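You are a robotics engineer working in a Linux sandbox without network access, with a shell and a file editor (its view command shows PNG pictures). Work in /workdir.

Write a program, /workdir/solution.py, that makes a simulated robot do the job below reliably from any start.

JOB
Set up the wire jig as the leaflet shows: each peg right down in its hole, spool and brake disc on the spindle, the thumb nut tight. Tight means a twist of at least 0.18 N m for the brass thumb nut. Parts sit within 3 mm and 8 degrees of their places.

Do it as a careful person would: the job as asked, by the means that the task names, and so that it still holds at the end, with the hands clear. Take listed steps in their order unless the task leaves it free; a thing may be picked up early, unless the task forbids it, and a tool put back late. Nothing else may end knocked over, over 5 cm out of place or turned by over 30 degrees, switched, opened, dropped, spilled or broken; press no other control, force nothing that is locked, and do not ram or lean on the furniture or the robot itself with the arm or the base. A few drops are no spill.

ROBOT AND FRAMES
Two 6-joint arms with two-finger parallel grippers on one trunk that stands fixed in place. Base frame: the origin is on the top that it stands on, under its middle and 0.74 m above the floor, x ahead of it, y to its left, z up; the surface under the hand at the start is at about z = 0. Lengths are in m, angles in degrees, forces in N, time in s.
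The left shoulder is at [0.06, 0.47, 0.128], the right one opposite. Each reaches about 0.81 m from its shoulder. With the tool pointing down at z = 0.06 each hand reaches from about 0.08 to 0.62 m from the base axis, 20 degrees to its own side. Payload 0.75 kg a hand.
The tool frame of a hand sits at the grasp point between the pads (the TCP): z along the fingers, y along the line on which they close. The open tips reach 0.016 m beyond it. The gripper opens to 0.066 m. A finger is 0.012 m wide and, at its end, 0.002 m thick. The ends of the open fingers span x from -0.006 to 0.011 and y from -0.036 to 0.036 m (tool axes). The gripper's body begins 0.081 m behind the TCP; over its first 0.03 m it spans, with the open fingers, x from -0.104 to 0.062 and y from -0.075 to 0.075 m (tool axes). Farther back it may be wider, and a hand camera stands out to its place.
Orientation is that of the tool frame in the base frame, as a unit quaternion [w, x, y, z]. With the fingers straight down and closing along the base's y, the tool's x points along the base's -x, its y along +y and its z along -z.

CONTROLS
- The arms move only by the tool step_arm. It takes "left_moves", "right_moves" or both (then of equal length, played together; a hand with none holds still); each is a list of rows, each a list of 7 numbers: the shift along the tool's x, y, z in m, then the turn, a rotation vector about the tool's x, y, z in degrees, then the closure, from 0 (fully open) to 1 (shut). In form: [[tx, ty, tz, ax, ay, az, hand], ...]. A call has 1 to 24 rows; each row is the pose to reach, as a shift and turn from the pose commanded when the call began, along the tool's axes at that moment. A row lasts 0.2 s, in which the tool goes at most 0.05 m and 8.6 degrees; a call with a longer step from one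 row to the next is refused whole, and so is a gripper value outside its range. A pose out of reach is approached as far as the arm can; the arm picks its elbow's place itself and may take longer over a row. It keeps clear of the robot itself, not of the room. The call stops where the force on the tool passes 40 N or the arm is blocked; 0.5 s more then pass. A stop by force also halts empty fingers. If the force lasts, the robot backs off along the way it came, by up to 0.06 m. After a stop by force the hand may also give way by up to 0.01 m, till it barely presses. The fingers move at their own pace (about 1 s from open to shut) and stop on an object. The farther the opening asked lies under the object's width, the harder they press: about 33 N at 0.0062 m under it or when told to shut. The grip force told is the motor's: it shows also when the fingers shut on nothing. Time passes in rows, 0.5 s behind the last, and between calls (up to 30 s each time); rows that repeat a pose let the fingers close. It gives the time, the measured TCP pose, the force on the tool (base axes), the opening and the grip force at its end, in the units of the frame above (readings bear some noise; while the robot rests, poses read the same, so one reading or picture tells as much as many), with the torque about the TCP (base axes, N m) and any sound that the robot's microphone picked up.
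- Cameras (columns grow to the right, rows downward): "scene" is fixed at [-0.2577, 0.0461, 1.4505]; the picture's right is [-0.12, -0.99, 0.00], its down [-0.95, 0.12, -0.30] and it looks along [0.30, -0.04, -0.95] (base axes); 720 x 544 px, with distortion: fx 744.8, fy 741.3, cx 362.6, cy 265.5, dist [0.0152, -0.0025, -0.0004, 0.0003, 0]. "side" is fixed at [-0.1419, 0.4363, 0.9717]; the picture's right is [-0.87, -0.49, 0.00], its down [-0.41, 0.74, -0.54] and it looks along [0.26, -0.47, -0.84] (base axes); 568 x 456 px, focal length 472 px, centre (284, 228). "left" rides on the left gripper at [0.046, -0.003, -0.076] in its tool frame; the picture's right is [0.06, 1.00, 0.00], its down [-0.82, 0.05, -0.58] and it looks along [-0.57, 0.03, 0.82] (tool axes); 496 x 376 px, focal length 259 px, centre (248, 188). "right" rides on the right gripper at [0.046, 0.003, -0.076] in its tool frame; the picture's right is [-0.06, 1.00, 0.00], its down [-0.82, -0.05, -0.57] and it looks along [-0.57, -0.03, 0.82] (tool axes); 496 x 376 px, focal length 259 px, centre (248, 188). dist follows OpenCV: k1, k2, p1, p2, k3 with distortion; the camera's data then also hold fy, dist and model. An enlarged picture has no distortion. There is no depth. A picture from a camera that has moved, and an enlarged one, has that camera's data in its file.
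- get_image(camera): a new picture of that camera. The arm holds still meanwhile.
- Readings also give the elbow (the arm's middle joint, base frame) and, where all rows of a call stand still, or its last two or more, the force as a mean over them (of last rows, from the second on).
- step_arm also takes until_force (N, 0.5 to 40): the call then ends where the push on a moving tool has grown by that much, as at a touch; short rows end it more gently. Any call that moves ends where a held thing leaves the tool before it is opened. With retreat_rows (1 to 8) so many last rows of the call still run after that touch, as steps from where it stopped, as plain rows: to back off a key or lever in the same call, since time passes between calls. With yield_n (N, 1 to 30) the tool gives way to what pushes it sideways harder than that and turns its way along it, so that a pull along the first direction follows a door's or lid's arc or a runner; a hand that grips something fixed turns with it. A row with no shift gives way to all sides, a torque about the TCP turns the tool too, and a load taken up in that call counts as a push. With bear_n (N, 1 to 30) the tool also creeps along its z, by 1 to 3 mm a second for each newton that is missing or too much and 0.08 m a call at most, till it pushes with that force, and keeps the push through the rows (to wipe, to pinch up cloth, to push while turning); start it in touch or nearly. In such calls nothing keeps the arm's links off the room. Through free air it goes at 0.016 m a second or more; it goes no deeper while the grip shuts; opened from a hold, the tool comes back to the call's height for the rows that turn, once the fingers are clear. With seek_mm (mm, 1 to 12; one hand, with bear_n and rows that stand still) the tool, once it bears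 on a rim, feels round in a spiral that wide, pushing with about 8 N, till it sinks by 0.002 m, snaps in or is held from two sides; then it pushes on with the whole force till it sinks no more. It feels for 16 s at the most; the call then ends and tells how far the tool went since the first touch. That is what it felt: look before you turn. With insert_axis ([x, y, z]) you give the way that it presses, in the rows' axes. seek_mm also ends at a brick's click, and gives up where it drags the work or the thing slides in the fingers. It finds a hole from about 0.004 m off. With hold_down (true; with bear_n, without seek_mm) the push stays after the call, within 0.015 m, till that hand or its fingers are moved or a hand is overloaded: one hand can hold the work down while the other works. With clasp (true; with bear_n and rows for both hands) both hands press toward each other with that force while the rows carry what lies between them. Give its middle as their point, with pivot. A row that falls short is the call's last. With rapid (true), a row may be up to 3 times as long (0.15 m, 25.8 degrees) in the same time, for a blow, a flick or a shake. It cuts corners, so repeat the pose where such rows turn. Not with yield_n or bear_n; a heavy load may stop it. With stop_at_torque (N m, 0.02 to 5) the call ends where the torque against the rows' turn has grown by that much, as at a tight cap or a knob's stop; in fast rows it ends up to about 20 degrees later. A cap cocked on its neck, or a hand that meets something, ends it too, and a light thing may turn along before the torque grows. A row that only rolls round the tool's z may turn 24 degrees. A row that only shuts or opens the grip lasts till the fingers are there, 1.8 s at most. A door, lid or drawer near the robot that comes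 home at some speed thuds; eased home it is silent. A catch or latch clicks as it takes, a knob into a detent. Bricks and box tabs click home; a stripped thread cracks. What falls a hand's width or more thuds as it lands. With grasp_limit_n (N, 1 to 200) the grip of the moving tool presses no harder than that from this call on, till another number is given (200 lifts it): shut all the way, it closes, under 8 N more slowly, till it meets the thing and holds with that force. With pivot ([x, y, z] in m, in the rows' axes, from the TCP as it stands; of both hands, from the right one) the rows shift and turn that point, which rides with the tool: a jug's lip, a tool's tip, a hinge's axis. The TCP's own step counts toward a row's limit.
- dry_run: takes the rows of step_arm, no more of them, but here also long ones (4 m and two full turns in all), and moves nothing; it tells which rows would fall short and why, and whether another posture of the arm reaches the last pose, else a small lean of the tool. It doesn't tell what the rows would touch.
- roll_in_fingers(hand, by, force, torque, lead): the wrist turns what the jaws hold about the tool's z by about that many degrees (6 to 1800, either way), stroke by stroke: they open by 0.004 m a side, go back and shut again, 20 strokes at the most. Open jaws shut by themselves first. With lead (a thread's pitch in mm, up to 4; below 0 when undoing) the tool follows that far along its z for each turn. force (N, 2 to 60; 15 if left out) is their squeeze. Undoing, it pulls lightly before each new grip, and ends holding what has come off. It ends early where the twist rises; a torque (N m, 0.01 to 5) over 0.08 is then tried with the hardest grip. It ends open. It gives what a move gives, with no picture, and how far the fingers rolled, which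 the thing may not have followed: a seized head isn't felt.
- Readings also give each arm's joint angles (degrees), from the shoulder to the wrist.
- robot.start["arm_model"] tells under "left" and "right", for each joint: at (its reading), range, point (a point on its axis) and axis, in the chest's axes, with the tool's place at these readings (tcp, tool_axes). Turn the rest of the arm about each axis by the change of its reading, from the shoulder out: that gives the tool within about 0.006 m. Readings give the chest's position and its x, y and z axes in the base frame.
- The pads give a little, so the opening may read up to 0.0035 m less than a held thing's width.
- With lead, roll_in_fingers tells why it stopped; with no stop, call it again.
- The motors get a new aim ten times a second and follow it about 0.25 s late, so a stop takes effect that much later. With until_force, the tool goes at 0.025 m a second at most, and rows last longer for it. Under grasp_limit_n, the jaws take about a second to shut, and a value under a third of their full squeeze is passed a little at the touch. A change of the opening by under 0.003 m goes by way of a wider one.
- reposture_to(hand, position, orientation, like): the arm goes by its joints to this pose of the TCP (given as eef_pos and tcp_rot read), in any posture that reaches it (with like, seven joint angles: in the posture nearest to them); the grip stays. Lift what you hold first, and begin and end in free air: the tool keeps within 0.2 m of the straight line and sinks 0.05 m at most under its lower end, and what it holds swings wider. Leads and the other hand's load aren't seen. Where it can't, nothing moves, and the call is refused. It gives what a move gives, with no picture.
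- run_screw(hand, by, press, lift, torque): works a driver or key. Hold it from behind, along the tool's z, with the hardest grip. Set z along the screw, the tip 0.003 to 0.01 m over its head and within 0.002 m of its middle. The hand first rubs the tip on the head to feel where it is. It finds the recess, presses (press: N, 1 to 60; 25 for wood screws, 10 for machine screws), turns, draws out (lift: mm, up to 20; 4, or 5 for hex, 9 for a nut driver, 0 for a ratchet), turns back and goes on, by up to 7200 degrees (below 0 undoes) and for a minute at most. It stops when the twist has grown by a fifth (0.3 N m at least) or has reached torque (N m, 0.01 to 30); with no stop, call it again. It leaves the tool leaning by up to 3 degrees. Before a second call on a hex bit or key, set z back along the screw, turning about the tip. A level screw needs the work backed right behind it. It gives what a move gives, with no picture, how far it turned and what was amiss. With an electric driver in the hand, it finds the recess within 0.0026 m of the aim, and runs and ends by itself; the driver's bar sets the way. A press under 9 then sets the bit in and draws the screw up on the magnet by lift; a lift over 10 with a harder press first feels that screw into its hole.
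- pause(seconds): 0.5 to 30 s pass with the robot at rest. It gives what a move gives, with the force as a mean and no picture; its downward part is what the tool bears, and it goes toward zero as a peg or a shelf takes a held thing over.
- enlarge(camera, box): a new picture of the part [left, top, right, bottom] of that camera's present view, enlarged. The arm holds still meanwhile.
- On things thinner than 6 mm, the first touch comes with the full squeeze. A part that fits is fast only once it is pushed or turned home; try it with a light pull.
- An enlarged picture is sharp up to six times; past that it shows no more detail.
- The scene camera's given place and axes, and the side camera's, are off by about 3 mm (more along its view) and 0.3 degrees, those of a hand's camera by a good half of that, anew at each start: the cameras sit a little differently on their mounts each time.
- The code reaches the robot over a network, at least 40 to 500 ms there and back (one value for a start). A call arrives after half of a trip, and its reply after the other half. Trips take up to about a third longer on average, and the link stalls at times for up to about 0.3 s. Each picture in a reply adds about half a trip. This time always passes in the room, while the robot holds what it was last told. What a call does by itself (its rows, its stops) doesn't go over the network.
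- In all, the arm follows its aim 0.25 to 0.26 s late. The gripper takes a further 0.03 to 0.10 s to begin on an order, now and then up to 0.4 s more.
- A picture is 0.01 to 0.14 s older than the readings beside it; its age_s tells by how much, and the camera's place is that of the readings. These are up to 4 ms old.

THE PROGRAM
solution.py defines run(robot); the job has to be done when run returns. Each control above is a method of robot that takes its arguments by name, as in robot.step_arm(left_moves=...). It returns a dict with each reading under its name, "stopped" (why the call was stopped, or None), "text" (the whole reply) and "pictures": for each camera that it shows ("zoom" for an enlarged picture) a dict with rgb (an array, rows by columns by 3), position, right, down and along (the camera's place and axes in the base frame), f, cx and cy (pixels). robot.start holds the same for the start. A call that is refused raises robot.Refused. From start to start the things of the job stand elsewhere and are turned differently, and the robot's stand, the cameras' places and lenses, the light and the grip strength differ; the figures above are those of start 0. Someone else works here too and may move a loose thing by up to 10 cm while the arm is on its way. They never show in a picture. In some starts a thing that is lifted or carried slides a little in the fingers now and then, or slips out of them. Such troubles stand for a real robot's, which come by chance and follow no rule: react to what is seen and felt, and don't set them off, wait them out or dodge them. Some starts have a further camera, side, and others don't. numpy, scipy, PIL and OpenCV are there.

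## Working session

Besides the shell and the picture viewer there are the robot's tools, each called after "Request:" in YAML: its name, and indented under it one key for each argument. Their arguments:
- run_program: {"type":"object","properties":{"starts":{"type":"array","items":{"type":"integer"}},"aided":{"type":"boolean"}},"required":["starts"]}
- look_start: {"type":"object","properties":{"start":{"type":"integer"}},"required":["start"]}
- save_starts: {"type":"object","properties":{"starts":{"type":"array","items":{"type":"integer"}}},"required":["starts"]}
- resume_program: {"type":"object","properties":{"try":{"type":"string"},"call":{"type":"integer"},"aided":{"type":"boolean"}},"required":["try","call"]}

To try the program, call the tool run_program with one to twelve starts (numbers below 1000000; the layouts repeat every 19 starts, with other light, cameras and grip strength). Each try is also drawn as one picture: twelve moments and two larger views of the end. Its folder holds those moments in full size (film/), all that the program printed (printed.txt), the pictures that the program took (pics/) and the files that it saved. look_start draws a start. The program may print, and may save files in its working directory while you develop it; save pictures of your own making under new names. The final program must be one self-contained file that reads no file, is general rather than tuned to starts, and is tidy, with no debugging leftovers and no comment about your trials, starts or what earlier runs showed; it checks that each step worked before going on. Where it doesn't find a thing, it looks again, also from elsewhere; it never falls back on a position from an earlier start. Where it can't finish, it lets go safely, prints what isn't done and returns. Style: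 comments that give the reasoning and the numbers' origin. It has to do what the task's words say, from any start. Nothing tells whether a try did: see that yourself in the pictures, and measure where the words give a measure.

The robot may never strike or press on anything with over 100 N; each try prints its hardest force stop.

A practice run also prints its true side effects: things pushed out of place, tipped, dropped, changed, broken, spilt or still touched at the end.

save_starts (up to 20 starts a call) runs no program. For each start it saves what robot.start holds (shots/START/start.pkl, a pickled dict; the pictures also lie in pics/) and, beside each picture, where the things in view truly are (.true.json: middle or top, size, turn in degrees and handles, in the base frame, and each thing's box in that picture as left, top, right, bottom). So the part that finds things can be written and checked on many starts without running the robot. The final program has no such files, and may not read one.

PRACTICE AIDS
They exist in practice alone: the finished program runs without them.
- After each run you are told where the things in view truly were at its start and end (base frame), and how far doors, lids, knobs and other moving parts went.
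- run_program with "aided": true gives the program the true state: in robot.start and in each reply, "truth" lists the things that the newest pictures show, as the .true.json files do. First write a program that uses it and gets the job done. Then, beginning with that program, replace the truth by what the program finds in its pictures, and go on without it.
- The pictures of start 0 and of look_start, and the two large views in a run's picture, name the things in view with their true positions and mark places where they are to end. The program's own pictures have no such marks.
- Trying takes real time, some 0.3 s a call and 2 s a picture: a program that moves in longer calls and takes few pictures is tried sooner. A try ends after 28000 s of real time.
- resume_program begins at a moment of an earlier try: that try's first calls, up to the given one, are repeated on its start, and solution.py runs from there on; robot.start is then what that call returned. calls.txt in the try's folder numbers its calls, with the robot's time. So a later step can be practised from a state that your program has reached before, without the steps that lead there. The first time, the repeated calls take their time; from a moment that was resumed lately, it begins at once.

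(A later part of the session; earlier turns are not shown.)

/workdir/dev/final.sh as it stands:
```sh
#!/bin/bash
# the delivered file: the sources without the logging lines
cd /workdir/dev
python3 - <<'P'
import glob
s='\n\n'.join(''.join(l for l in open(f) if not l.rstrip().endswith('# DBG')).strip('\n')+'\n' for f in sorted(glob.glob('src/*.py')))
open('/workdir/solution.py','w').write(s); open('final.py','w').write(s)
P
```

```bash
cd /workdir/dev; cat src/30_arm.py
```

```text
# ======== The arms

WRIST_TO_TCP = 0.20                     # from the arm's model, as is the wrist's reach from the shoulder
NEAR_REACH, FAR_REACH = 0.14, 0.592
LIMIT_MARGIN = 6 * DEG                  # the true angles may be that far from the readings
FULL_OPENING = 0.066
ROW_SHIFT, ROW_TURN, MOST_ROWS = 0.045, 7.8 * DEG, 24       # a row may go 0.05 m and 8.6 degrees
# A joint comes to rest short of its aim by its friction, and below it by the arm's weight. These
# are first values; the friction is corrected from each free move.
FRICTION = np.radians([0.27, 0.53, 0.47, 0.19, 0.16, 0.28])
SAG = np.radians([0.0, -0.7, 0.0, 0.0, -0.1, 0.0])
STILL = 0.06 * DEG                      # a smaller change is lost in the readings' rounding
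# Corners of an open finger in the tool's frame, from its inner face on, to mask it in pictures.
FINGER_OUTLINE = np.array([[-3, -0.5, 17], [8, -0.5, 17], [8, 3, 17], [-22, 2, -50],
                           [28, 2, -50], [28, 20, -50], [28, 60, -50], [-22, 60, -50]]) * MM


class Chain:
    """The arm's kinematics as the motors read them, from robot.start["arm_model"]."""

    def __init__(self, start, side):
        model = start["arm_model"][side]
        self.used = [k for k, axis in enumerate(model["axis"]) if any(axis)]    # six of the seven listed
        chest = pose(np.array(start["chest axes"]).T, start["chest position"])
        self.at = np.radians(model["at"])[self.used]
        self.limits = np.radians(model["range"])[self.used]
        self.points = apply(chest, np.array(model["point"])[self.used])
        self.axes = [unit(chest[:3, :3] @ model["axis"][k]) for k in self.used]
        axes = Rotation.from_matrix(np.array(model["tool_axes"]).T).as_matrix()
        self.tool = chest @ pose(axes, model["tcp"])
        self.shoulder = self.points[1]

    def frames(self, q):
        """The tool's pose, and a point on each joint's axis with that axis."""
        G, points, axes = np.eye(4), [], []
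        for axis, point, turn in zip(self.axes, self.points, q - self.at):
            axes.append(G[:3, :3] @ axis)
            points.append(G[:3, :3] @ point + G[:3, 3])
            R = rot(axis * turn)
            G = G @ pose(R, point - R @ point)
        return G @ self.tool, np.array(points), np.array(axes)

    def forward(self, q):
        return self.frames(q)[0]

    def solve(self, T, q):
        """Joint angles near q that give the pose T, or None (Newton's method)."""
        for _ in range(25):
            F, points, axes = self.frames(q)
            error = np.r_[T[:3, 3] - F[:3, 3], rotvec(T[:3, :3] @ F[:3, :3].T)]
            if np.abs(error).max() < 1e-5:
                return q
            J = np.vstack([np.cross(axes, F[:3, 3] - points).T, axes.T])
            step = np.linalg.solve(J.T @ J + 1e-6 * np.eye(6), J.T @ error)
            q = q + step * min(1, 0.5 / np.abs(step).max())
        return None

    def posture(self, T):
        """The elbow-up posture for the pose T, or None if it isn't well within reach."""
        wrist = T[:3, 3] - WRIST_TO_TCP * T[:3, 2]
        if not NEAR_REACH < np.linalg.norm(wrist - self.shoulder) < FAR_REACH:
            return None
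        q = np.radians([0.0, 10.0, 85.0, 0.0, 85.0, 0.0])       # fingers down, at middling reach
        for joint, way in ((0, wrist - self.shoulder), (5, -T[:3, 0])):
            F, _, axes = self.frames(q)
            now = F[:3, 3] - self.shoulder if joint == 0 else -F[:3, 0]
            q[joint] += wrap(math.atan2(way[1], way[0]) - math.atan2(now[1], now[0])) * np.sign(axes[joint][2])
        q = self.solve(T, q)
        return None if q is None else wrap(q)

    def allows(self, q, margin):
        """Whether the joints are that far from their limits, and the wrist isn't near straight,
        where two of its joints would swing wildly."""
        return min(*(q - self.limits[:, 0]), *(self.limits[:, 1] - q), q[4] - 8 * DEG) > margin


class Arm:
    """One arm. All poses that go in and out are true ones, in the jig's world: the
    difference from the readings is learnt from what the hand's camera sees."""

    # Spread of the unknowns: 6 joint zeros, the camera's place and turn on the hand, the
    # arm's place in the scene camera's world, and the droop of 4 joints per metre of lever.
    # They follow the errors that the robot's data tell of, for the hand and for the cameras.
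    PRIOR = np.r_[[3 * DEG] * 6, [2 * MM] * 3, [0.2 * DEG] * 3, 10 * MM, 10 * MM, 2 * MM,
                  1.5 * DEG, 1.5 * DEG, 3 * DEG, 3 * DEG]

    def __init__(self, robot, side):
        self.robot, self.side = robot, side
        self.chain = Chain(robot.start, side)
        self.mount = inverse(self.chain.tool) @ View(robot.start["pictures"][side]).T
        self.errors, self.sightings = np.zeros(len(self.PRIOR)), []
        self.note(robot.start)
        self.aim, self.friction, self.rested = self.q + SAG, FRICTION, False
        self.closure, self.barred = 0.0, []             # barred: postures that the arm failed to get to
        self.blank = robot.start["pictures"][side]      # for the camera's data, where no new picture is needed

    def note(self, reply):
        """Keep the readings of a reply. The pose is told more finely than the joints."""
        self.reply, side = reply, self.side
        w, x, y, z = reply[side + "_tcp_rot"]
        T = pose(Rotation.from_quat([x, y, z, w]).as_matrix(), reply[side + "_eef_pos"])
        told = np.radians(reply[side + "_joint angles"])[self.chain.used]
        fine = self.chain.solve(T, told)
        self.q = told if fine is None or np.abs(fine - told).max() > DEG else fine
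        self.width = reply[side + "_grip_width"]
        return reply

    # ---- readings and truth

    def levers(self, q):
        """The lever of the hand's weight, which lies 12 cm behind the TCP, about each of the four
        middle joints."""
        T, points, axes = self.chain.frames(q)
        return np.cross(axes, T[:3, 3] - 0.6 * WRIST_TO_TCP * T[:3, 2] - points)[1:5, 2]

    def joint_errors(self, q):
        return self.errors[:6] + np.r_[0, self.errors[15:] * self.levers(q), 0]

    def true_pose(self, q):
        return shifted(self.chain.forward(q + self.joint_errors(q)), self.errors[12:15])

    @property
    def T(self):
        return self.true_pose(self.q)

    @property
    def camera(self):
        """The camera's true pose in the tool's frame."""
        return pose(rot(self.errors[9:12]) @ self.mount[:3, :3], self.mount[:3, 3] + self.errors[6:9])

    def joints_for(self, T, near=None):
        """The joint readings at which the tool truly has the pose T, or None."""
        T = shifted(T, -self.errors[12:15])
        q = self.chain.posture(T) if near is None else self.chain.solve(T, near + self.joint_errors(near))
        if q is None:
            return None
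        q = q - self.joint_errors(q - self.joint_errors(q))
        return q if self.chain.allows(q, LIMIT_MARGIN if near is None else DEG) else None

    def learn(self, C, weight):
        """Take in that the camera now truly has the pose C; `weight` is the inverse of that
        pose's covariance."""
        self.sightings.append((self.q.copy(), self.levers(self.q), C, weight))
        self.reckon()

    def reckon(self, move=np.eye(4)):
        """Fit the errors to all sightings (Gauss-Newton), after a move of the plate they refer to."""
        self.sightings = [(q, levers, move @ seen, W) for q, levers, seen, W in self.sightings]
        for _ in range(3):
            H, g = np.diag(self.PRIOR ** -2), -self.errors * self.PRIOR ** -2
            for q, levers, seen, W in self.sightings:
                T, points, axes = self.chain.frames(q + self.errors[:6] + np.r_[0, self.errors[15:] * levers, 0])
                model = T @ self.camera
                J = np.zeros((6, len(g)))
                J[:, :6] = np.vstack([np.cross(axes, model[:3, 3] - points).T, axes.T])
                J[:3, 6:9] = J[3:, 9:12] = T[:3, :3]
                J[:3, 12:15] = np.eye(3)
                J[:, 15:] = J[:, 1:5] * levers
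                miss = np.r_[seen[:3, 3] - model[:3, 3] - self.errors[12:15],
                             rotvec(seen[:3, :3] @ model[:3, :3].T)]
                H, g = H + J.T @ W @ J, g + J.T @ W @ miss
            self.errors = self.errors + np.linalg.solve(H, g)

    def links(self):
        """Upper arm, forearm and hand as rods."""
        T, joints, _ = self.chain.frames(self.q)
        return [rod(joints[1], joints[2], 0.04), rod(joints[2], joints[4], 0.04), rod(joints[4], T[:3, 3], 0.06)]

    # ---- seeing

    def frame(self, picture):
        """A View of a picture of this hand, at the camera's true pose, the fingers masked."""
        view = View(picture)
        view.T = self.camera
        for sign in (1, -1):
            view.hide((FINGER_OUTLINE + [0, self.width / 2, 0]) * [1, sign, 1])
        view.T = self.T @ self.camera
        return view

    def look(self, box=None):
        """A new picture; with a box, that part of it enlarged."""
        if not self.rested:
            self.note(ask(self.robot, "pause", seconds=0.5))    # the joints creep a little after a move
            self.rested = True
        if box is None:
            picture = ask(self.robot, "get_image", camera=self.side)["pictures"][self.side]
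        else:
            picture = ask(self.robot, "enlarge", camera=self.side, box=box)["pictures"]["zoom"]
        view = self.frame(picture)
        keep_view(self, view, picture)  # DBG
        return view

    # ---- moving

    def send(self, aims, **options):
        """One step_arm call through these joint aims. Rows count from the pose last commanded."""
        origin = inverse(self.chain.forward(self.aim))
        rows = []
        for aim in aims:
            D = origin @ self.chain.forward(aim)
            rows.append([float(v) for v in (*D[:3, 3], *np.degrees(rotvec(D[:3, :3])), self.closure)])
        before = self.q  # DBG
        reply = self.note(ask(self.robot, "step_arm", **{self.side + "_moves": rows}, **options))
        self.rested = False
        keep_move(self, before, aims, options)  # DBG
        self.aim, short = np.array(aims[-1]), "out of reach" in reply["text"]
        if short or "blocked" in (reply["stopped"] or ""):
            self.barred.append(self.aim)
        if reply["stopped"]:
            self.aim = self.q.copy()      # a stop makes the measured pose the commanded one
            raise Trouble(f"the {self.side} arm was stopped: {reply['stopped']}")
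        if short:
            self.aim = self.q + SAG       # the last pose that it could reach is the commanded one
            raise Trouble(f"the {self.side} arm fell short")

    def rows_between(self, a, b):
        """Aims from a to b, halved till each step fits in a row."""
        D = inverse(self.chain.forward(a)) @ self.chain.forward(b)
        if np.linalg.norm(D[:3, 3]) < ROW_SHIFT and np.linalg.norm(rotvec(D[:3, :3])) < ROW_TURN:
            return [b]
        return self.rows_between(a, (a + b) / 2) + self.rows_between((a + b) / 2, b)

    def follow(self, path, free=True, **options):
        """Move through these joint readings. A joint moves only once its aim leads it by its
        friction, so each aim is put that far ahead, in the way that the joint has to go. A move
        that isn't `free` may touch something, so nothing is learnt from where it ends."""
        aims, aim, q = [], self.aim.copy(), self.q.copy()
        way, run = np.zeros(6), np.zeros(6)
        for goal in path:
            moving = np.abs(goal - q) > STILL
            new = np.where(moving, np.sign(goal - q), way)
            run = np.where(new == way, run, 0) + np.where(moving, np.abs(goal - q), 0)
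            way, q = new, np.where(moving, goal, q)
            ahead = q + SAG + way * self.friction
            aims += self.rows_between(aim, ahead)
            aim = ahead
        for k in range(0, len(aims), MOST_ROWS):
            self.send(aims[k:k + MOST_ROWS], **options)
        if free:
            # The commanded pose is never told; a joint's miss shows how far the reckoning is off.
            # Over half of a miss is chance, so only 0.4 of it is taken over.
            self.aim = self.aim + 0.4 * (self.q - q)
            beyond = np.clip((self.q - q) * way, -0.5 * DEG, 0.5 * DEG) * (run > 0.5 * DEG)
            self.friction = np.clip(self.friction - 0.04 * beyond, 0.5 * FRICTION, 2 * FRICTION)

    def line(self, goal, step):
        """Joint readings along the straight line to a true pose, a row per `step`."""
        here, path = self.T, [self.q]
        n = math.ceil(max(np.linalg.norm(here[:3, 3] - goal[:3, 3]) / step,
                          np.linalg.norm(rotvec(here[:3, :3].T @ goal[:3, :3])) / (0.7 * ROW_TURN), 1))
        for k in range(1, n + 1):
            path.append(self.joints_for(between(here, goal, k / n), path[-1]))
            if path[-1] is None:
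                raise Trouble("the arm doesn't reach there")
        return path[1:]

    def slide(self, goal, step=0.015, **options):
        """Move straight to a true pose; 15 mm a row is 7.5 cm a second."""
        self.follow(self.line(goal, step), **options)

    def miss(self, goal, point):
        """How far a point of the tool is from where the goal pose has it."""
        return apply(goal, point) - apply(self.T, point)

    def settle(self, goal, point, tolerance, tries=4):
        """Correct until a point of the tool is where the goal pose has it, within `tolerance`
        sideways and twice that in height."""
        for _ in range(tries):
            miss = self.miss(goal, point)
            if math.hypot(*miss[:2]) < tolerance and abs(miss[2]) < 2 * tolerance:
                break
            self.slide(goal)

    def grip(self, width, **options):
        """Open or shut the fingers to that width, with the arm still."""
        self.closure = float(np.clip(1 - width / FULL_OPENING, 0, 1))
        self.send([self.aim] * 2, **options)

    def relax(self):
        """Stop pressing: aim each joint at where it is."""
        self.send(self.rows_between(self.aim, self.q + SAG) + [self.q + SAG])

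    def roll(self, angle, pace=22 * DEG, **options):
        """Turn the wrist alone to that reading, by `pace` a row at most (24 degrees are allowed)."""
        aim = np.r_[self.aim[:5], angle]
        self.send(np.linspace(self.aim, aim, math.ceil(abs(angle - self.aim[5]) / pace) + 2)[1:], **options)

    def resisted(self, angle, twist):
        """Roll on as slowly as one call allows; True if it ended as the twist grew by that much."""
        try:
            self.roll(angle, (abs(angle - self.aim[5]) + DEG) / (MOST_ROWS - 1), stop_at_torque=twist)
        except Trouble:
            if "torque" not in (self.reply["stopped"] or ""):
                raise
            return True
        return False
```

```bash
cd /workdir/runs; sed -n 300,345p 036_start412/dbg.txt | cut -c1-260; cat ../dev/mv.py; ls 036_start412 | head; grep -n "left the tool" */printed.txt | cut -c1-150
```

```text
hold 0.52 [-0.71 -0.17  1.62] 8.44 10.60
dab 0 [0. 0.] [ 0.97 -1.18 -1.26] [4.7, -6.2, 5.9]
dab 0 [0. 0.] [ 1.03 -1.02 -1.44] [7.4, -9.0, 7.9]
dab 1 [0. 0.] [ 0.27 -0.23 -6.52] [6.9, -8.8, 0.5]
push [ 0.02 -0.19 -0.52] [-6.7, 8.9, 6.3]
hold 0.48 [ 0.05 -0.03 -0.05] 8.39 10.60
sight [ 0.67 -0.62 -0.16] [ 0.61 -0.49 -0.16]
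seated white peg 0.66 [-0.79  0.7  -0.77] 0.23 [-0.49  0.16  1.6 ] True 715.10
== spool 0 715.10
identify spool [0.63 0.63] [0.9  0.24 0.  ] 1.00 -0.00
plan left spool 2.28 32.00
plan right spool 0.05 -0.00
refit 0.65 [-0.08  0.19  0.  ]
at grasp [ 0.68 -0.49  0.65]
TROUBLE the right arm was stopped: stopped in row 3 (right hand): the held thing left the tool; the commanded pose is now the measured one 
== spool 1 750.40
sight [-0.1  -0.1  -0.16] [ 0.04 -0.02 -0.  ]
seated spool 0.01 [-0.01 -0.27 -0.26] 0.03 [-0.06  0.34  6.47] False 754.20
sight [ 0.44 -0.36 -0.9 ] [ 0.52 -0.3  -0.84]
seated spool 0.01 [0.22 0.02 0.32] 0.03 [-0.05  0.01 10.12] True 760.90
block 0.94 [218.15 209.8   21.  ]
block 0.50 [340.83 -32.93  21.  ]
block 0.50 [ 300.76 -117.24   21.  ]
block 0.29 [ 339.73 -189.05   21.  ]
loose thu0.78(386,-367,1) spo0.76(108,-216,1) bra0.71(342,-281,1)
identify spool [0.58 0.58] [ 0.71 -0.    0.  ] 1.00 -0.00
plan left spool 2.24 32.00
plan right spool 0.05 -0.00
refit 0.62 [-0.1 -0.2  0. ]
at grasp [ 0.07 -0.29 -1.33]
DROP spool [ 326.2  -149.6   122.66]
TROUBLE dropped (test) 
== spool 2 820.60
sight none
seated spool 0.01 [-0.1   0.15 -0.03] 0.03 [-0.03  0.28  9.97] False 824.40
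sight [-0.79  0.75 -1.62] [-0.74  0.72 -1.62]
seated spool 0.00 [-0.32 -0.13 -0.1 ] 0.03 [-0.22  0.03 10.01] True 831.10
block 0.95 [218.1  209.83  21.  ]
block 0.50 [340.83 -32.93  21.  ]
block 0.50 [ 302.92 -117.27   21.  ]
block 0.30 [ 340.04 -189.05   21.  ]
loose thu0.78(386,-367,1) bra0.70(342,-281,1) spo0.68(271,-154,1)
identify spool [0.55 0.55 0.11 0.18 0.14 0.11 0.11 0.18 0.15 0.1 ] [-0.22 -0.02  0.  ] 1.00 13.00
plan left spool 1.83 32.00
plan right spool 0.05 -0.00
refit 0.60 [-0.38 -0.16  0.  ]
from dv import *
L=[e for e in load(sys.argv[1]) if e['kind']=='move']; t0,t1=float(sys.argv[2]),float(sys.argv[3])
for e in L:
    r=e['r']; s=e['side']
    if t0<=r['time']<=t1:
        print(f"{r['time']:.1f} {e['tag']} n{len(e['aims'])} {e['options'] or ''} tcp",e['T'][:3,3]*1e3,'q',np.round(e['q']/DEG,1),'aim-q',np.round((e['aims'][-1]-e['q'])/DEG,1),'w%.1f g%.0f'%(r[s+'_grip_width']*1e3,r[s+'_finger_force']),'F',r[s+'_contact_force'],'tz',r[s+'_ft_torque'][2],(r['stopped'] or '')[:60])
calls.txt
dbg.txt
film
film.png
log.pkl
pics
printed.txt
solution.py
014_start0/printed.txt:213:the right arm was stopped: stopped in row 17 (right hand): the held thing left the tool; the commanded pose is now the meas
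016_start3/printed.txt:9:the right arm was stopped: stopped in row 1 (right hand): the held thing left the tool; the commanded pose is now the measure
017_start38/printed.txt:1:the right arm was stopped: stopped in row 2 (right hand): the held thing left the tool; the commanded pose is now the measur
020_start205/printed.txt:1:Trouble: the right arm was stopped: stopped in row 2 (right hand): the held thing left the tool; the commanded pose is now 
026_start19/printed.txt:1:Trouble: the right arm was stopped: stopped in row 24 (right hand): the held thing left the tool; the commanded pose is now 
031_start342/printed.txt:1:Trouble: the right arm was stopped: stopped in row 7 (right hand): the held thing left the tool; the commanded pose is now 
036_start412/printed.txt:3:Trouble: the right arm was stopped: stopped in row 3 (right hand): the held thing left the tool; the commanded pose is now 
```

```bash
cd /workdir/dev; python3 mv.py 036_start412 735 751 | cut -c1-260; python3 mv.py 036_start412 775 790 | cut -c1-260; cd ../runs; for r in 017_start38 020_start205 026_start19; do echo $r; grep -B7 "left the tool" $r/dbg.txt | cut -c1-140; done; cat 031_start342/printed.txt; tail -n +1 031_start342/calls.txt | head -5
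```

```text
736.6 pick n5 {'until_force': 18} tcp [ 107.16 -214.48   26.35] q [ 79.9  -1.8 135.   -2.4  47.5   2.9] aim-q [ 0.  -0.3  0.4 -0.1 -0.2 -0.1] w65.9 g0 F [-0.5, 0.7, 3.4] tz 0.05 
737.9 pick n2  tcp [ 107.57 -214.71   25.33] q [ 79.9  -1.7 135.1  -2.6  47.3   3.1] aim-q [-0.  -0.8 -0.1  0.2  0.1 -0.2] w65.9 g0 F [0.0, -1.1, -1.9] tz 0.01 
740.0 pick n2 {'grasp_limit_n': 200} tcp [ 107.99 -214.59   25.34] q [ 79.8  -1.7 135.1  -2.5  47.2   3.1] aim-q [ 0.1 -0.8 -0.1  0.1  0.2 -0.2] w54.5 g32 F [0.5, 2.5, 0.3] tz 0.05 
741.8 pick n4  tcp [ 108.52 -213.98   41.1 ] q [ 79.8  -4.  133.8  -2.7  50.7   3.1] aim-q [-0.  -1.4 -0.4  0.2  0.2 -0. ] w54.5 g33 F [-0.3, 0.9, -6.7] tz -0.01 
744.2 pick n3  tcp [ 109.52 -214.58   76.23] q [ 79.4  -8.8 130.8  -2.5  58.1   3.2] aim-q [ 0.3 -0.9 -0.6  0.1  0.4 -0. ] w0.0 g26 F [0.6, 2.0, 0.4] tz -0.07 stopped in row 3 (right hand): the held thing left the tool;
745.5 pick n2  tcp [ 108.43 -214.44   76.77] q [ 79.5  -8.9 130.8  -2.2  58.1   2.6] aim-q [-0.  -0.6 -0.  -0.3 -0.1  0.5] w0.0 g25 F [-0.3, 3.0, -3.3] tz -0.06 
747.1 pick n2  tcp [ 108.83 -214.34   76.97] q [ 79.4  -8.9 130.7  -2.2  58.1   2.5] aim-q [ 0.  -0.6  0.  -0.3 -0.2  0.7] w12.0 g0 F [1.0, 2.3, -3.0] tz 0.01 
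748.9 pick n4  tcp [ 107.87 -214.79   95.28] q [ 79.4 -11.6 129.5  -1.9  61.1   1.7] aim-q [-0.  -0.3 -1.  -0.3  0.6  0.7] w12.0 g0 F [-0.9, 0.3, -4.9] tz -0.04 
750.4 pick n3  tcp [ 108.14 -214.9   130.09] q [ 79.4 -14.5 125.   -2.1  68.5   2.2] aim-q [-0.  -0.3 -0.7 -0.3  0.4  0.7] w12.0 g0 F [1.0, -0.1, -4.2] tz 0.02 
017_start38
twist 0.13 [-1.4, -2.8, 3.0]
stroke False 2.63 [-0.95 -0.91 -1.08] 27.00 0.12 -156.80 158.20
twist 0.04 [-0.5, -1.2, 0.0]
stroke False 1.53 [-0.22  0.23  0.84] 27.60 0.13 -156.80 158.20
twist 0.11 [1.2, 1.4, 7.9]
stroke False 0.44 [-0.5  -0.73 -0.25] 26.70 0.15 -156.80 158.20
twist 0.11 [0.2, 17.8, -4.9]
TROUBLE the right arm was stopped: stopped in row 2 (right hand): the held thing left the tool; the commanded pose is now the measured one
020_start205
twist 0.05 [1.7, 1.2, 5.1]
stroke False 2.63 [-1.09 -1.12  1.51] 26.20 0.06 -159.23 155.77
twist 0.08 [-3.7, -5.3, 2.8]
stroke False 1.53 [-0.66 -0.23 -1.66] 26.90 0.06 -159.23 155.77
twist 0.06 [2.8, 3.6, 6.5]
stroke False 0.44 [ 0.42  0.7  -0.56] 26.60 0.09 -159.23 155.77
slip stop stopped in row 11 (right hand): the torque grew by the amount asked; t 52.72 23.40
TROUBLE the right arm was stopped: stopped in row 2 (right hand): the held thing left the tool; the commanded pose is now the measured one
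026_start19
stroke 20 61.00 [-0.18  0.01  0.06] 27.20 -156.78
stroke 20 59.91 [-0.64 -0.49  0.97] 26.60 -156.78
stroke 20 58.81 [0.04 0.4  0.29] 27.00 -156.78
stroke 20 57.72 [-0.66 -0.3  -0.01] 27.00 -156.78
stroke 20 56.62 [-0.12  0.38  0.79] 26.40 -156.78
stroke 20 55.53 [-0.31  0.05  0.79] 27.20 -156.78
stroke 20 54.44 [-0.59 -0.28  1.32] 26.40 -156.78
TROUBLE the right arm was stopped: stopped in row 24 (right hand): the held thing left the tool; the commanded pose is now the measured one
Trouble: the right arm was stopped: stopped in row 7 (right hand): the held thing left the tool; the commanded pose is now the measured one.
All parts are seen in their places, and the thumb nut is tight.
1 10.3 s step_arm
2 12.4 s step_arm
3 12.7 s enlarge
4 13.1 s enlarge
5 13.5 s enlarge
```

```bash
cd /workdir/dev; cp -r src src_036; ./final.sh; cd /workdir; grep -n "dbg\|TAG\|LOG\|DBG\|IGNORE\|COL\[" solution.py; awk 'length>120{print FILENAME": "FNR}' solution.py; python3 -c "import solution"; wc solution.py; python3 -m pyflakes solution.py 2>&1 | head; sed -n 46,250p solution.py
```

```text
 1938 13339 97784 solution.py
python3.13: No module named pyflakes
        raise Trouble(f"{control} was refused: {refusal}") from None


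# ======== Geometry

def rot(v):
    """Rotation matrix of a rotation vector (Rodrigues' formula)."""
    x, y, z = v
    a = math.sqrt(x * x + y * y + z * z)
    if a < 1e-12:
        return np.eye(3)
    k = np.array([[0, -z, y], [z, 0, -x], [-y, x, 0]]) / a
    return np.eye(3) + math.sin(a) * k + (1 - math.cos(a)) * k @ k


def rotvec(R):
    return Rotation.from_matrix(R).as_rotvec()


def pose(R, p):
    T = np.eye(4)
    T[:3, :3], T[:3, 3] = R, p
    return T


def inverse(T):
    return pose(T[:3, :3].T, -T[:3, :3].T @ T[:3, 3])


def apply(T, points):
    return np.asarray(points) @ T[:3, :3].T + T[:3, 3]


def shifted(T, d):
    return pose(T[:3, :3], T[:3, 3] + d)


def unit(v):
    return np.asarray(v, float) / np.linalg.norm(v)


def heading(angle):
    return np.array([math.cos(angle), math.sin(angle), 0.0])


def ring(count):
    """That many points on the level unit circle."""
    return np.array([heading(2 * math.pi * k / count) for k in range(count)])


def wrap(angle):
    return (angle + math.pi) % (2 * math.pi) - math.pi


def at_height(p, z):
    return np.array([p[0], p[1], z])


def apart(a, b):
    """Level distance of two points."""
    return math.hypot(a[0] - b[0], a[1] - b[1])


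def angle_between(a, b):
    return math.acos(np.clip(unit(a) @ unit(b), -1, 1))


def fingers_down(yaw, lean=0.0):
    """Tool axes with the camera looking along `yaw`; a positive lean points the
    fingers that way too, so that the camera's side is the lower one."""
    return rot([0, 0, yaw]) @ rot([0, -lean, 0]) @ np.diag([-1.0, 1.0, -1.0])


def between(A, B, t):
    """The pose at the fraction t of the straight way from A to B."""
    w = rotvec(B[:3, :3] @ A[:3, :3].T)
    return pose(rot(w * t) @ A[:3, :3], A[:3, 3] + t * (B[:3, 3] - A[:3, 3]))


def level_fit(points, marks):
    """The level shift and turn that lays the points best on the marks."""
    a, b = points - points.mean(0), marks - marks.mean(0)
    R = rot([0, 0, math.atan2(np.cross(a, b)[:, 2].sum(), (a * b).sum())])
    return pose(R, marks.mean(0) - R @ points.mean(0))


def rod(a, b, radius):
    """A cylinder from a to b, as (frame, radius, bottom, top)."""
    a, b = sorted(np.array([a, b], float), key=lambda end: end[2])
    turn = np.cross(UP, unit(b - a)) / np.sinc(angle_between(b - a, UP) / math.pi)
    return pose(rot(turn), a), radius, 0.0, np.linalg.norm(b - a)


def spin(angle):
    return pose(rot([0, 0, angle]), np.zeros(3))


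def upright(place):
    return pose(np.eye(3), place)


def stands(T):
    """Whether a part is the right way up; one that is upside down neither stands nor is tipped."""
    return T[2, 2] > 0.9


def tipped(T):
    return abs(T[2, 2]) < 0.9


def box_points(low, high, spacing):
    """A grid that fills a box out to its corners, no coarser than `spacing`."""
    ticks = [np.linspace(a, b, math.ceil((b - a) / spacing) + 1) for a, b in zip(low, high)]
    return np.stack(np.meshgrid(*ticks), -1).reshape(-1, 3)


# ======== Pictures

class View:
    """A picture with its camera. T is the camera's pose: right, down, along, place."""

    def __init__(self, picture):
        self.rgb = np.asarray(picture["rgb"])
        self.f = np.array([picture["f"], picture.get("fy", picture["f"])], float)
        self.c = np.array([picture["cx"], picture["cy"]], float) - 0.5    # they count from a pixel's corner
        self.radial = np.asarray(picture.get("dist", [0, 0]), float)[:2]
        axes = np.array([picture["right"], picture["down"], picture["along"]]).T
        self.T = pose(Rotation.from_matrix(axes).as_matrix(), picture["position"])
        self.size = np.array(self.rgb.shape[1::-1])
        self.hidden = np.zeros(self.rgb.shape[:2], np.uint8)

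    @property
    def eye(self):
        return self.T[:3, 3]

    def pixels(self):
        return np.stack(np.meshgrid(*map(np.arange, self.size)), -1)

    def project(self, points):
        X = (np.asarray(points) - self.eye) @ self.T[:3, :3]
        n = X[..., :2] / np.maximum(X[..., 2:], 1e-4)
        if self.radial.any():
            r2 = np.minimum((n ** 2).sum(-1, keepdims=True), 1.0)
            n = n * (1 + self.radial[0] * r2 + self.radial[1] * r2 ** 2)
        return n * self.f + self.c

    def on_level(self, uv, z):
        """Where the rays of these pixels meet the height z (pictures without distortion)."""
        n = (np.asarray(uv, float) - self.c) / self.f
        d = np.concatenate([n, np.ones_like(n[..., :1])], -1) @ self.T[:3, :3].T
        return self.eye + d * (z - self.eye[2]) / np.minimum(d[..., 2:], -1e-3)

    def shows(self, uv, margin=2):
        """Which pixels lie in the picture and aren't hidden."""
        inside = ((uv >= margin) & (uv <= self.size - 1 - margin)).all(-1)
        ij = np.clip(uv, 0, self.size - 1).round().astype(int)
        return inside & (self.hidden[ij[..., 1], ij[..., 0]] == 0)

    def hide(self, points):
        """Mark what lies behind the convex body of these points."""
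        points = points[(points - self.eye) @ self.T[:3, 2] > 0.02]
        if len(points):
            cv2.fillConvexPoly(self.hidden, cv2.convexHull(self.project(points).astype(np.int32)), 1)

    def sample(self, uv, image=None):
        uv = np.asarray(uv, np.float32)
        grid = uv if uv.ndim == 3 else uv.reshape(1, -1, 2)
        out = cv2.remap(self.rgb if image is None else image, grid, None, cv2.INTER_LINEAR,
                        borderMode=cv2.BORDER_REPLICATE)
        return out.reshape(uv.shape[:-1] + out.shape[2:]).astype(np.float32)

    def colours(self, points):
        """The colours at these points, plus 1 so that they can be divided by."""
        return self.sample(self.project(points)) + 1

    def box_round(self, points):
        """The box, of the picture's own shape, that holds these points. An enlargement is
        sharp up to six times, so it is a sixth of the picture at least."""
        uv = self.project(points).reshape(-1, 2)
        lo, hi = uv.min(0), uv.max(0)
        half = self.size / 2 * np.clip(((hi - lo) / self.size).max(), 1 / 6, 1)
        mid = np.clip((lo + hi) / 2, half, self.size - half)
        return [float(v) for v in (*(mid - half), *(mid + half))]


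def from_above(views, low, high, step):
    """Views of one fixed camera, joined and redrawn as if it looked straight down. A level
    circle is then a circle of one size wherever it lies; a pixel is `step` wide on the table."""
    eye = views[0].eye
    w, h = (round((high[k] - low[k]) / step) for k in (0, 1))
    plan = View(dict(rgb=np.zeros((h, w, 3), np.float32), f=eye[2] / step, position=eye,
                     cx=(eye[0] - low[0]) / step, cy=(high[1] - eye[1]) / step,
                     right=[1, 0, 0], down=[0, -1, 0], along=[0, 0, -1]))
    table, seen = plan.on_level(plan.pixels(), 0.0), np.zeros((h, w), bool)
    for view in views:
        uv = view.project(table)
        part, rgb = view.shows(uv), view.sample(uv)
        both = part & seen
        if both.sum() > 500:    # each picture has an exposure of its own
            rgb *= np.median((plan.rgb[both] + 1) / (rgb[both] + 1), axis=0)
        plan.rgb[part] = rgb[part]
        seen |= part
    plan.hidden[~seen] = 1
    return plan
```

```bash
cd /workdir/dev; grep -v "# DBG" src/23_edges.py src/25_jig.py src/26_leaflet.py -h
```

```text
class Edges:
    """For each pixel of a view and each of 12 directions, how far the next edge of that
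    direction is (directional chamfer matching). Steps of log brightness count, as they are
    the same in light and shade."""

    DARK = 12.0             # grey levels added before the logarithm, or grain in black would be edges
    OVER_GRAIN = 2.5        # few pixels of mere grain reach so many times its median gradient
    FAINTEST = 0.006        # a white peg differs from the white plate by little more, per pixel

    def __init__(self, view, blur=1.2):
        self.view, self.slack = view, 2 * blur
        soft = np.log(cv2.GaussianBlur(view.rgb.astype(np.float32), (0, 0), blur) + self.DARK)
        gx, gy = (cv2.Sobel(soft, cv2.CV_32F, *d, scale=0.125) for d in ((1, 0), (0, 1)))
        xx, yy, xy = (gx * gx).mean(2), (gy * gy).mean(2), (gx * gy).mean(2)
        angle = 0.5 * np.arctan2(2 * xy, xx - yy)
        strength = np.sqrt(0.5 * (xx + yy + np.hypot(xx - yy, 2 * xy)))
        # An edge is a ridge of the gradient that stands out from the grain round it. The median
        # filter takes only bytes, hence the scale.
        coarse = np.clip(strength[::3, ::3] * 5000, 0, 255).astype(np.uint8)
        grain = cv2.resize(cv2.medianBlur(coarse, 15), tuple(view.size)) / 5000
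        edge = strength > np.maximum(self.OVER_GRAIN * grain, self.FAINTEST / blur)
        edge &= cv2.dilate(view.hidden, np.ones((7, 7), np.uint8)) == 0
        normal = np.stack([np.cos(angle), np.sin(angle)], -1)
        for sign in (1, -1):
            edge &= strength >= view.sample(view.pixels() + sign * normal, strength)
        self.far = np.empty((12, *edge.shape), np.float32)
        for k in range(12):     # a doubled angle is the same for both senses of an edge
            others = ~edge | (np.abs(wrap(2 * angle - k * math.pi / 6)) > 40 * DEG)
            self.far[k] = cv2.distanceTransform(others.astype(np.uint8), cv2.DIST_L2, 3)

    def trace(self, shape, T):
        """The shape's edge points that show in the pose T, and their directions' numbers."""
        points, tangents = shape.outline(apply(inverse(T), self.view.eye))
        uv = self.view.project(apply(T, points))
        du, dv = (self.view.project(apply(T, points + 0.1 * MM * tangents)) - uv).T
        # A rim seen edge-on crowds its points; one to each 1.5 mm of the picture is kept.
        _, kept = np.unique((uv / (15 * np.hypot(du, dv).max())).round(), axis=0, return_index=True)
        return points[kept], np.round(np.arctan2(du, -dv)[kept] / math.pi * 12).astype(int) % 12

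    def fit(self, shape, T, reach, axes=np.eye(3)):
        """(score from 0 to 1, pose) of the shape's best pose near T. `reach` gives how far it
        may be shifted along, and turned about, the columns of `axes`. A random search that
        narrows round its best finds."""
        view, dice = self.view, np.random.default_rng(0)
        reach, middle = np.asarray(reach, float), apply(T, shape.middle)
        stray = (reach[:3].max() + reach[3:].max() * shape.span) * view.f[0] / np.linalg.norm(middle - view.eye)
        best, found = np.zeros((1, 6)), T
        for level in range(7):      # the last level has 1/160 of the reach: under a tenth of a mm
            points, ways = self.trace(shape, found)
            width, count = (0.4 * 0.5 ** level, 40) if level else (1, int(np.clip(stray ** 2, 200, 3000)))
            tries = best[:, None] + width * dice.uniform(-1, 1, (len(best), count, 6))
            tries = np.vstack([best, tries.reshape(-1, 6)]).clip(-1, 1)
            R = Rotation.from_rotvec((tries[:, 3:] * reach[3:]) @ axes.T).as_matrix()
            shift = middle + (tries[:, :3] * reach[:3]) @ axes.T
            uv = view.project((apply(T, points) - middle) @ R.transpose(0, 2, 1) + shift[:, None])
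            j, i = np.moveaxis(np.clip(uv, 0, view.size - 1).round().astype(int), -1, 0)
            shows = view.shows(uv)
            near = np.clip(1 - self.far[ways, i, j] / max(self.slack, 0.15 * width * stray), 0, 1)
            score = (near * shows).sum(1) / np.maximum(shows.sum(1), 0.7 * len(points))    # 30 % may be hidden
            order = np.argsort(0.01 * (tries ** 2 * (reach > 0)).sum(1) - score)[:20]      # a tie goes to the guess
            best, k = tries[order], order[0]
            found = pose(R[k] @ T[:3, :3], R[k] @ (T[:3, 3] - middle) + shift[k])
        # A straight edge matches much of a small shape, so its worst direction counts as well.
        weights = np.cos((ways - np.arange(12)[:, None]) * math.pi / 12) ** 4 * shows[k]
        return math.sqrt(score[k] * (weights @ near[k] / (weights.sum(1) + 1e-6)).min()), found

    def search(self, shape, poses, allowed, most):
        """In a view from above: the best places for the shape, turned and raised as in one of
        `poses`, where the mask `allowed` is set."""
        view = self.view
        near = [cv2.convertScaleAbs(np.clip(1 - far / (1.25 * self.slack), 0, 1), alpha=255) for far in self.far]
        (w, h), best, which = view.size, np.zeros(allowed.shape, np.float32), np.zeros(allowed.shape, np.uint8)
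        for k, T in enumerate(poses):
            T = shifted(T, at_height(view.eye - apply(T, shape.middle), 0))     # right under the camera
            points, ways = self.trace(shape, T)
            offsets = (view.project(apply(T, points)) - view.c).round().astype(int)
            marks = np.unique(np.c_[offsets, ways], axis=0)
            # Edges along the shape and across it are summed apart, and both must be there.
            across = (marks[:, 2] - np.bincount(marks[:, 2]).argmax() + 3) % 12 // 6
            total = np.zeros((2, h, w), np.uint16)
            for (dx, dy, way), group in zip(marks, across):
                total[group, max(-dy, 0):h - max(dy, 0), max(-dx, 0):w - max(dx, 0)] += \
                    near[way][max(dy, 0):h - max(-dy, 0), max(dx, 0):w - max(-dx, 0)]
            score = total.prod(0, dtype=np.float32) / np.float32(np.bincount(across).prod())
            which[score > best] = k
            best = np.maximum(best, score)
        best[~allowed], found = 0, []
        for _ in range(most):
            _, top, _, (j, i) = cv2.minMaxLoc(best)
            if top > 0:
                T = poses[which[i, j]]
                middle = apply(T, shape.middle)
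                found.append(shifted(T, view.on_level([j, i], middle[2]) - middle))
                cv2.circle(best, (j, i), int(np.abs(offsets).max()), 0, -1)
        return found
# ======== The jig

# A plate with 5 x 5 holes and a spindle stand on a board. The jig's frame lies in the middle hole,
# on the plate's top, with x towards the spindle.
BOARD_Z, PLATE_Z = 0.013, 0.026
PITCH, HOLE_R = 0.032, 0.0032
SPINDLE_X, COLLAR_Z = 0.128, 0.018
# The spindle is M8. The nut slides down it freely, and takes the thread 7 mm above the disc.
THREAD_RUN, THREAD_PITCH = 0.007, 0.00125
GRID = np.array([[i * PITCH, j * PITCH, 0.0] for j in range(-2, 3) for i in range(-2, 3)])


def dark_spots(rgb, size):
    """Middles of the roundish spots, up to `size` pixels wide, that are much darker than
    what lies round them, and their widths. A hole has under 65 % of the plate's brightness."""
    grey = cv2.GaussianBlur(np.asarray(rgb, np.float32).mean(2), (0, 0), 0.7)
    n = 2 * int(size) + 1
    ground = cv2.morphologyEx(grey, cv2.MORPH_CLOSE, cv2.getStructuringElement(cv2.MORPH_ELLIPSE, (n, n)))
    dark = ((grey < 0.65 * ground) & (ground > 35)).astype(np.uint8)
    _, labels, stats, middles = cv2.connectedComponentsWithStats(dark)
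    spots = []
    for k, (x, y, w, h, area) in enumerate(stats):
        if k and area >= 6 and x > 0 and y > 0 and x + w < grey.shape[1] and y + h < grey.shape[0]:
            spread = np.linalg.eigvalsh(np.cov(np.nonzero(labels[y:y + h, x:x + w] == k), bias=True)) + 1 / 12
            full = 4 * math.pi * math.sqrt(spread[0] * spread[1])    # an ellipse's area
            if area > 0.93 * full and spread[0] > 0.1 * spread[1]:
                spots.append([*middles[k], 4 * math.sqrt(spread[1])])
    return np.array(spots).reshape(-1, 3)


def match(points, marks, tolerance):
    """Index pairs of the points that have a mark within the tolerance, and of those marks."""
    if not len(points) or not len(marks):
        return np.zeros(0, int), np.zeros(0, int)
    d = np.linalg.norm(points[:, None, :2] - marks[None, :, :2], axis=2)
    near = np.nonzero(d.min(1) < tolerance)[0]
    return near, d.argmin(1)[near]


def fit_lattice(marks, pitch, nodes, tolerance):
    """The level pose that lays most of the nodes on marks, and how many those are."""
    best, count = None, 0
    for middle in marks:
        d = marks - middle
        for step in d[np.abs(np.hypot(d[:, 0], d[:, 1]) - pitch) < tolerance]:
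            R = rot([0, 0, math.atan2(step[1], step[0])])
            for node in nodes:
                T = pose(R, middle - R @ node)
                n = len(match(apply(T, nodes), marks, 2 * tolerance)[0])
                if n > count:
                    best, count = T, n
        if count == len(nodes):
            break
    for _ in range(2 if best is not None else 0):
        i, j = match(apply(best, nodes), marks, 2 * tolerance)
        best, count = level_fit(nodes[i], marks[j]), len(i)
    return best, count


def find_jig(plan):
    """The jig's pose from a view from above, or None."""
    size = 2 * HOLE_R * plan.f[0] / (plan.eye[2] - PLATE_Z)
    spots = dark_spots(plan.rgb, 1.2 * size)
    spots = spots[np.abs(spots[:, 2] / size - 1) < 0.4]
    marks = plan.on_level(spots[:, :2], PLATE_Z)
    # Only spots with two neighbours a pitch away can be holes.
    d = np.linalg.norm(marks[:, None] - marks[None], axis=2)
    T, count = fit_lattice(marks[(np.abs(d - PITCH) < 1.5 * MM).sum(1) >= 2], PITCH, GRID, 1.5 * MM)
    if count < 21:      # with fewer, a whole row might be missing
        return None
    # The brown board shows beside the plate on the spindle's side only.
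    board = [[x, y, BOARD_Z - PLATE_Z] for x in (0.115, 0.135, 0.15) for y in (-0.06, -0.045, 0.045, 0.06)]

    def brownness(T):
        rgb = plan.colours(apply(T, board))
        return np.median(rgb[:, 0] / rgb[:, 2])

    *_, second, best = sorted((T @ spin(k * math.pi / 2) for k in range(4)), key=brownness)
    return best if brownness(best) > 1.15 * brownness(second) else None


def camera_from_holes(view, holes, doubt):
    """The camera's true pose from the plate's holes, with its weight (inverse covariance), or
    None. view.T is the guess; where it puts the holes may be wrong by `doubt`."""
    spots = dark_spots(view.rgb, 0.06 * view.f[0])
    spots = spots[view.shows(spots[:, :2])]
    marks = view.on_level(spots[:, :2], PLATE_Z)
    width = spots[:, 2] / view.f[0] * ((marks - view.eye) @ view.T[:3, 2])
    sized = (width > HOLE_R) & (width < 3.2 * HOLE_R)
    spots, marks, guess = spots[sized, :2], marks[sized], view.T
    loose = np.r_[[doubt] * 3, [doubt / 0.25] * 3]      # the plate is about 0.25 m from the camera

    def place(x):
        view.T = pose(rot(x[3:]) @ guess[:3, :3], guess[:3, 3] + x[:3])

    def misfit(x, i, j):
        place(x)
        return np.r_[(view.project(holes[j]) - spots[i]).ravel() / 0.2, x / loose]    # a middle is good to 0.2 pixel

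    shifts = [np.zeros(3)]
    if doubt > PITCH / 4 and len(marks):    # any hole near the most central spot may be its own
        mark = marks[np.linalg.norm(marks - np.median(marks, 0), axis=1).argmin()]
        shifts = [hole - mark for hole in holes if apart(hole, mark) < 2 * doubt]
    best, top = None, 0
    for shift in shifts:
        x, fit = np.r_[shift, 0, 0, 0], None
        for tolerance in (min(PITCH / 4, 2 * doubt), 3 * MM, MM):
            place(x)
            i, j = match(view.on_level(spots, PLATE_Z), holes, tolerance)
            if len(i) < 3:
                fit = None
                break
            fit = least_squares(misfit, x, args=(i, j), loss="soft_l1", f_scale=2, x_scale=loose)
            x = fit.x
        if fit is not None:
            place(x)
            # Holes that should show and don't speak against a fit that is off by a row.
            score = len(i) - 0.5 * (view.shows(view.project(holes), 8).sum() - len(i)) * (len(shifts) > 1)
            if score > top:
                J = fit.jac[:-6]
                best, top = (view.T, J.T @ J), score
    view.T = guess
    if best is None or (len(shifts) > 1 and top < 8):
        return None
    # However sharp the picture, the readings beside it are rounded to 0.1 mm and 0.1 degree.
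    C, H = best
    noise = np.diag(np.r_[[0.15 * MM] * 3, [0.05 * DEG] * 3] ** -2)
    return C, H - H @ np.linalg.solve(H + noise, H)
# ======== The leaflet

# The leaflet is an A3 sheet that leans back by 30 degrees. Its frame: the origin in the middle
# of its lower edge, x to the right, y up the sheet. Drawn here, in mm: its border and its three
# dark pictures of the board. The last of them is the one "from above".
LEAFLET_AXES, LEAFLET_Z = rot([0, 0, -90 * DEG]) @ rot([60 * DEG, 0, 0]), 0.009
PANEL_LINES = [rectangle(85.8, 10, 182.6, 78), rectangle(91, 13.5, 153, 74.8)]
PANEL = Drawing(PANEL_LINES, 3 * MM)
LEAFLET = Drawing([rectangle(-210, 0, 210, 297), PANEL_LINES[0],
                   [(-40.6, 85.5), (55.4, 69.3), (40.6, 10), (-55.8, 27)],
                   [(-175.6, 260.3), (-78.8, 244), (-93.6, 185.4), (-190.4, 202)]], 15 * MM)
PANEL_MIDDLE, PANEL_SCALE = np.array([0.122, 0.0442, 0.0]), 0.361      # its middle hole, and its scale


def find_leaflet(view):
    """The leaflet's pose, or None. It stands ahead of the robot and faces it, so the table's far
    half is searched, in overlapping squares of 10 cm."""
    edges = Edges(view, blur=0.8)
    finds = [edges.fit(LEAFLET, pose(LEAFLET_AXES, [x, y, LEAFLET_Z]), [0.05, 0.05, 0, 0, 0, 20 * DEG])
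             for x in np.arange(0.27, 0.62, 0.08) for y in np.arange(-0.24, 0.25, 0.08)]
    score, T = edges.fit(LEAFLET, max(finds, key=lambda f: f[0])[1], [0.01, 0.01, 0.006, 0, 0, 2 * DEG])
    return T if score > LIKELY else None


def read_pattern(view, leaflet):
    """{hole's number: kind of peg} from the picture "from above", or None if it isn't clear."""
    score, T = Edges(view).fit(PANEL, leaflet, [0.015, 0.015, 0.015, 0, 0, 3 * DEG], leaflet[:3, :3])
    pattern = {}
    for hole, node in enumerate(PANEL_MIDDLE + PANEL_SCALE * GRID):
        # Printed radii in mm: a hole 1.1, a white peg 2.2, a red one 3.2, a black one 4.3. Colours
        # are taken as fractions of the grey plate's beside them, which cancels light and colour cast.
        core, rim, plate = (np.median(view.colours(apply(T, node + r * MM * ring(8))), 0) for r in (0.5, 2.7, 5.5))
        core, rim = core / plate, rim / plate
        if rim[0] > 1.5 * rim[1]:
            pattern[hole] = RED
        elif rim.mean() < 0.6 and core.mean() < 0.6:
            pattern[hole] = BLACK
        elif core.mean() > 1.15:
            pattern[hole] = WHITE
        elif core.mean() > 0.95 or rim.mean() < 0.8:    # no empty hole either
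            return None
    return pattern if score > 0.4 and pattern else None
```

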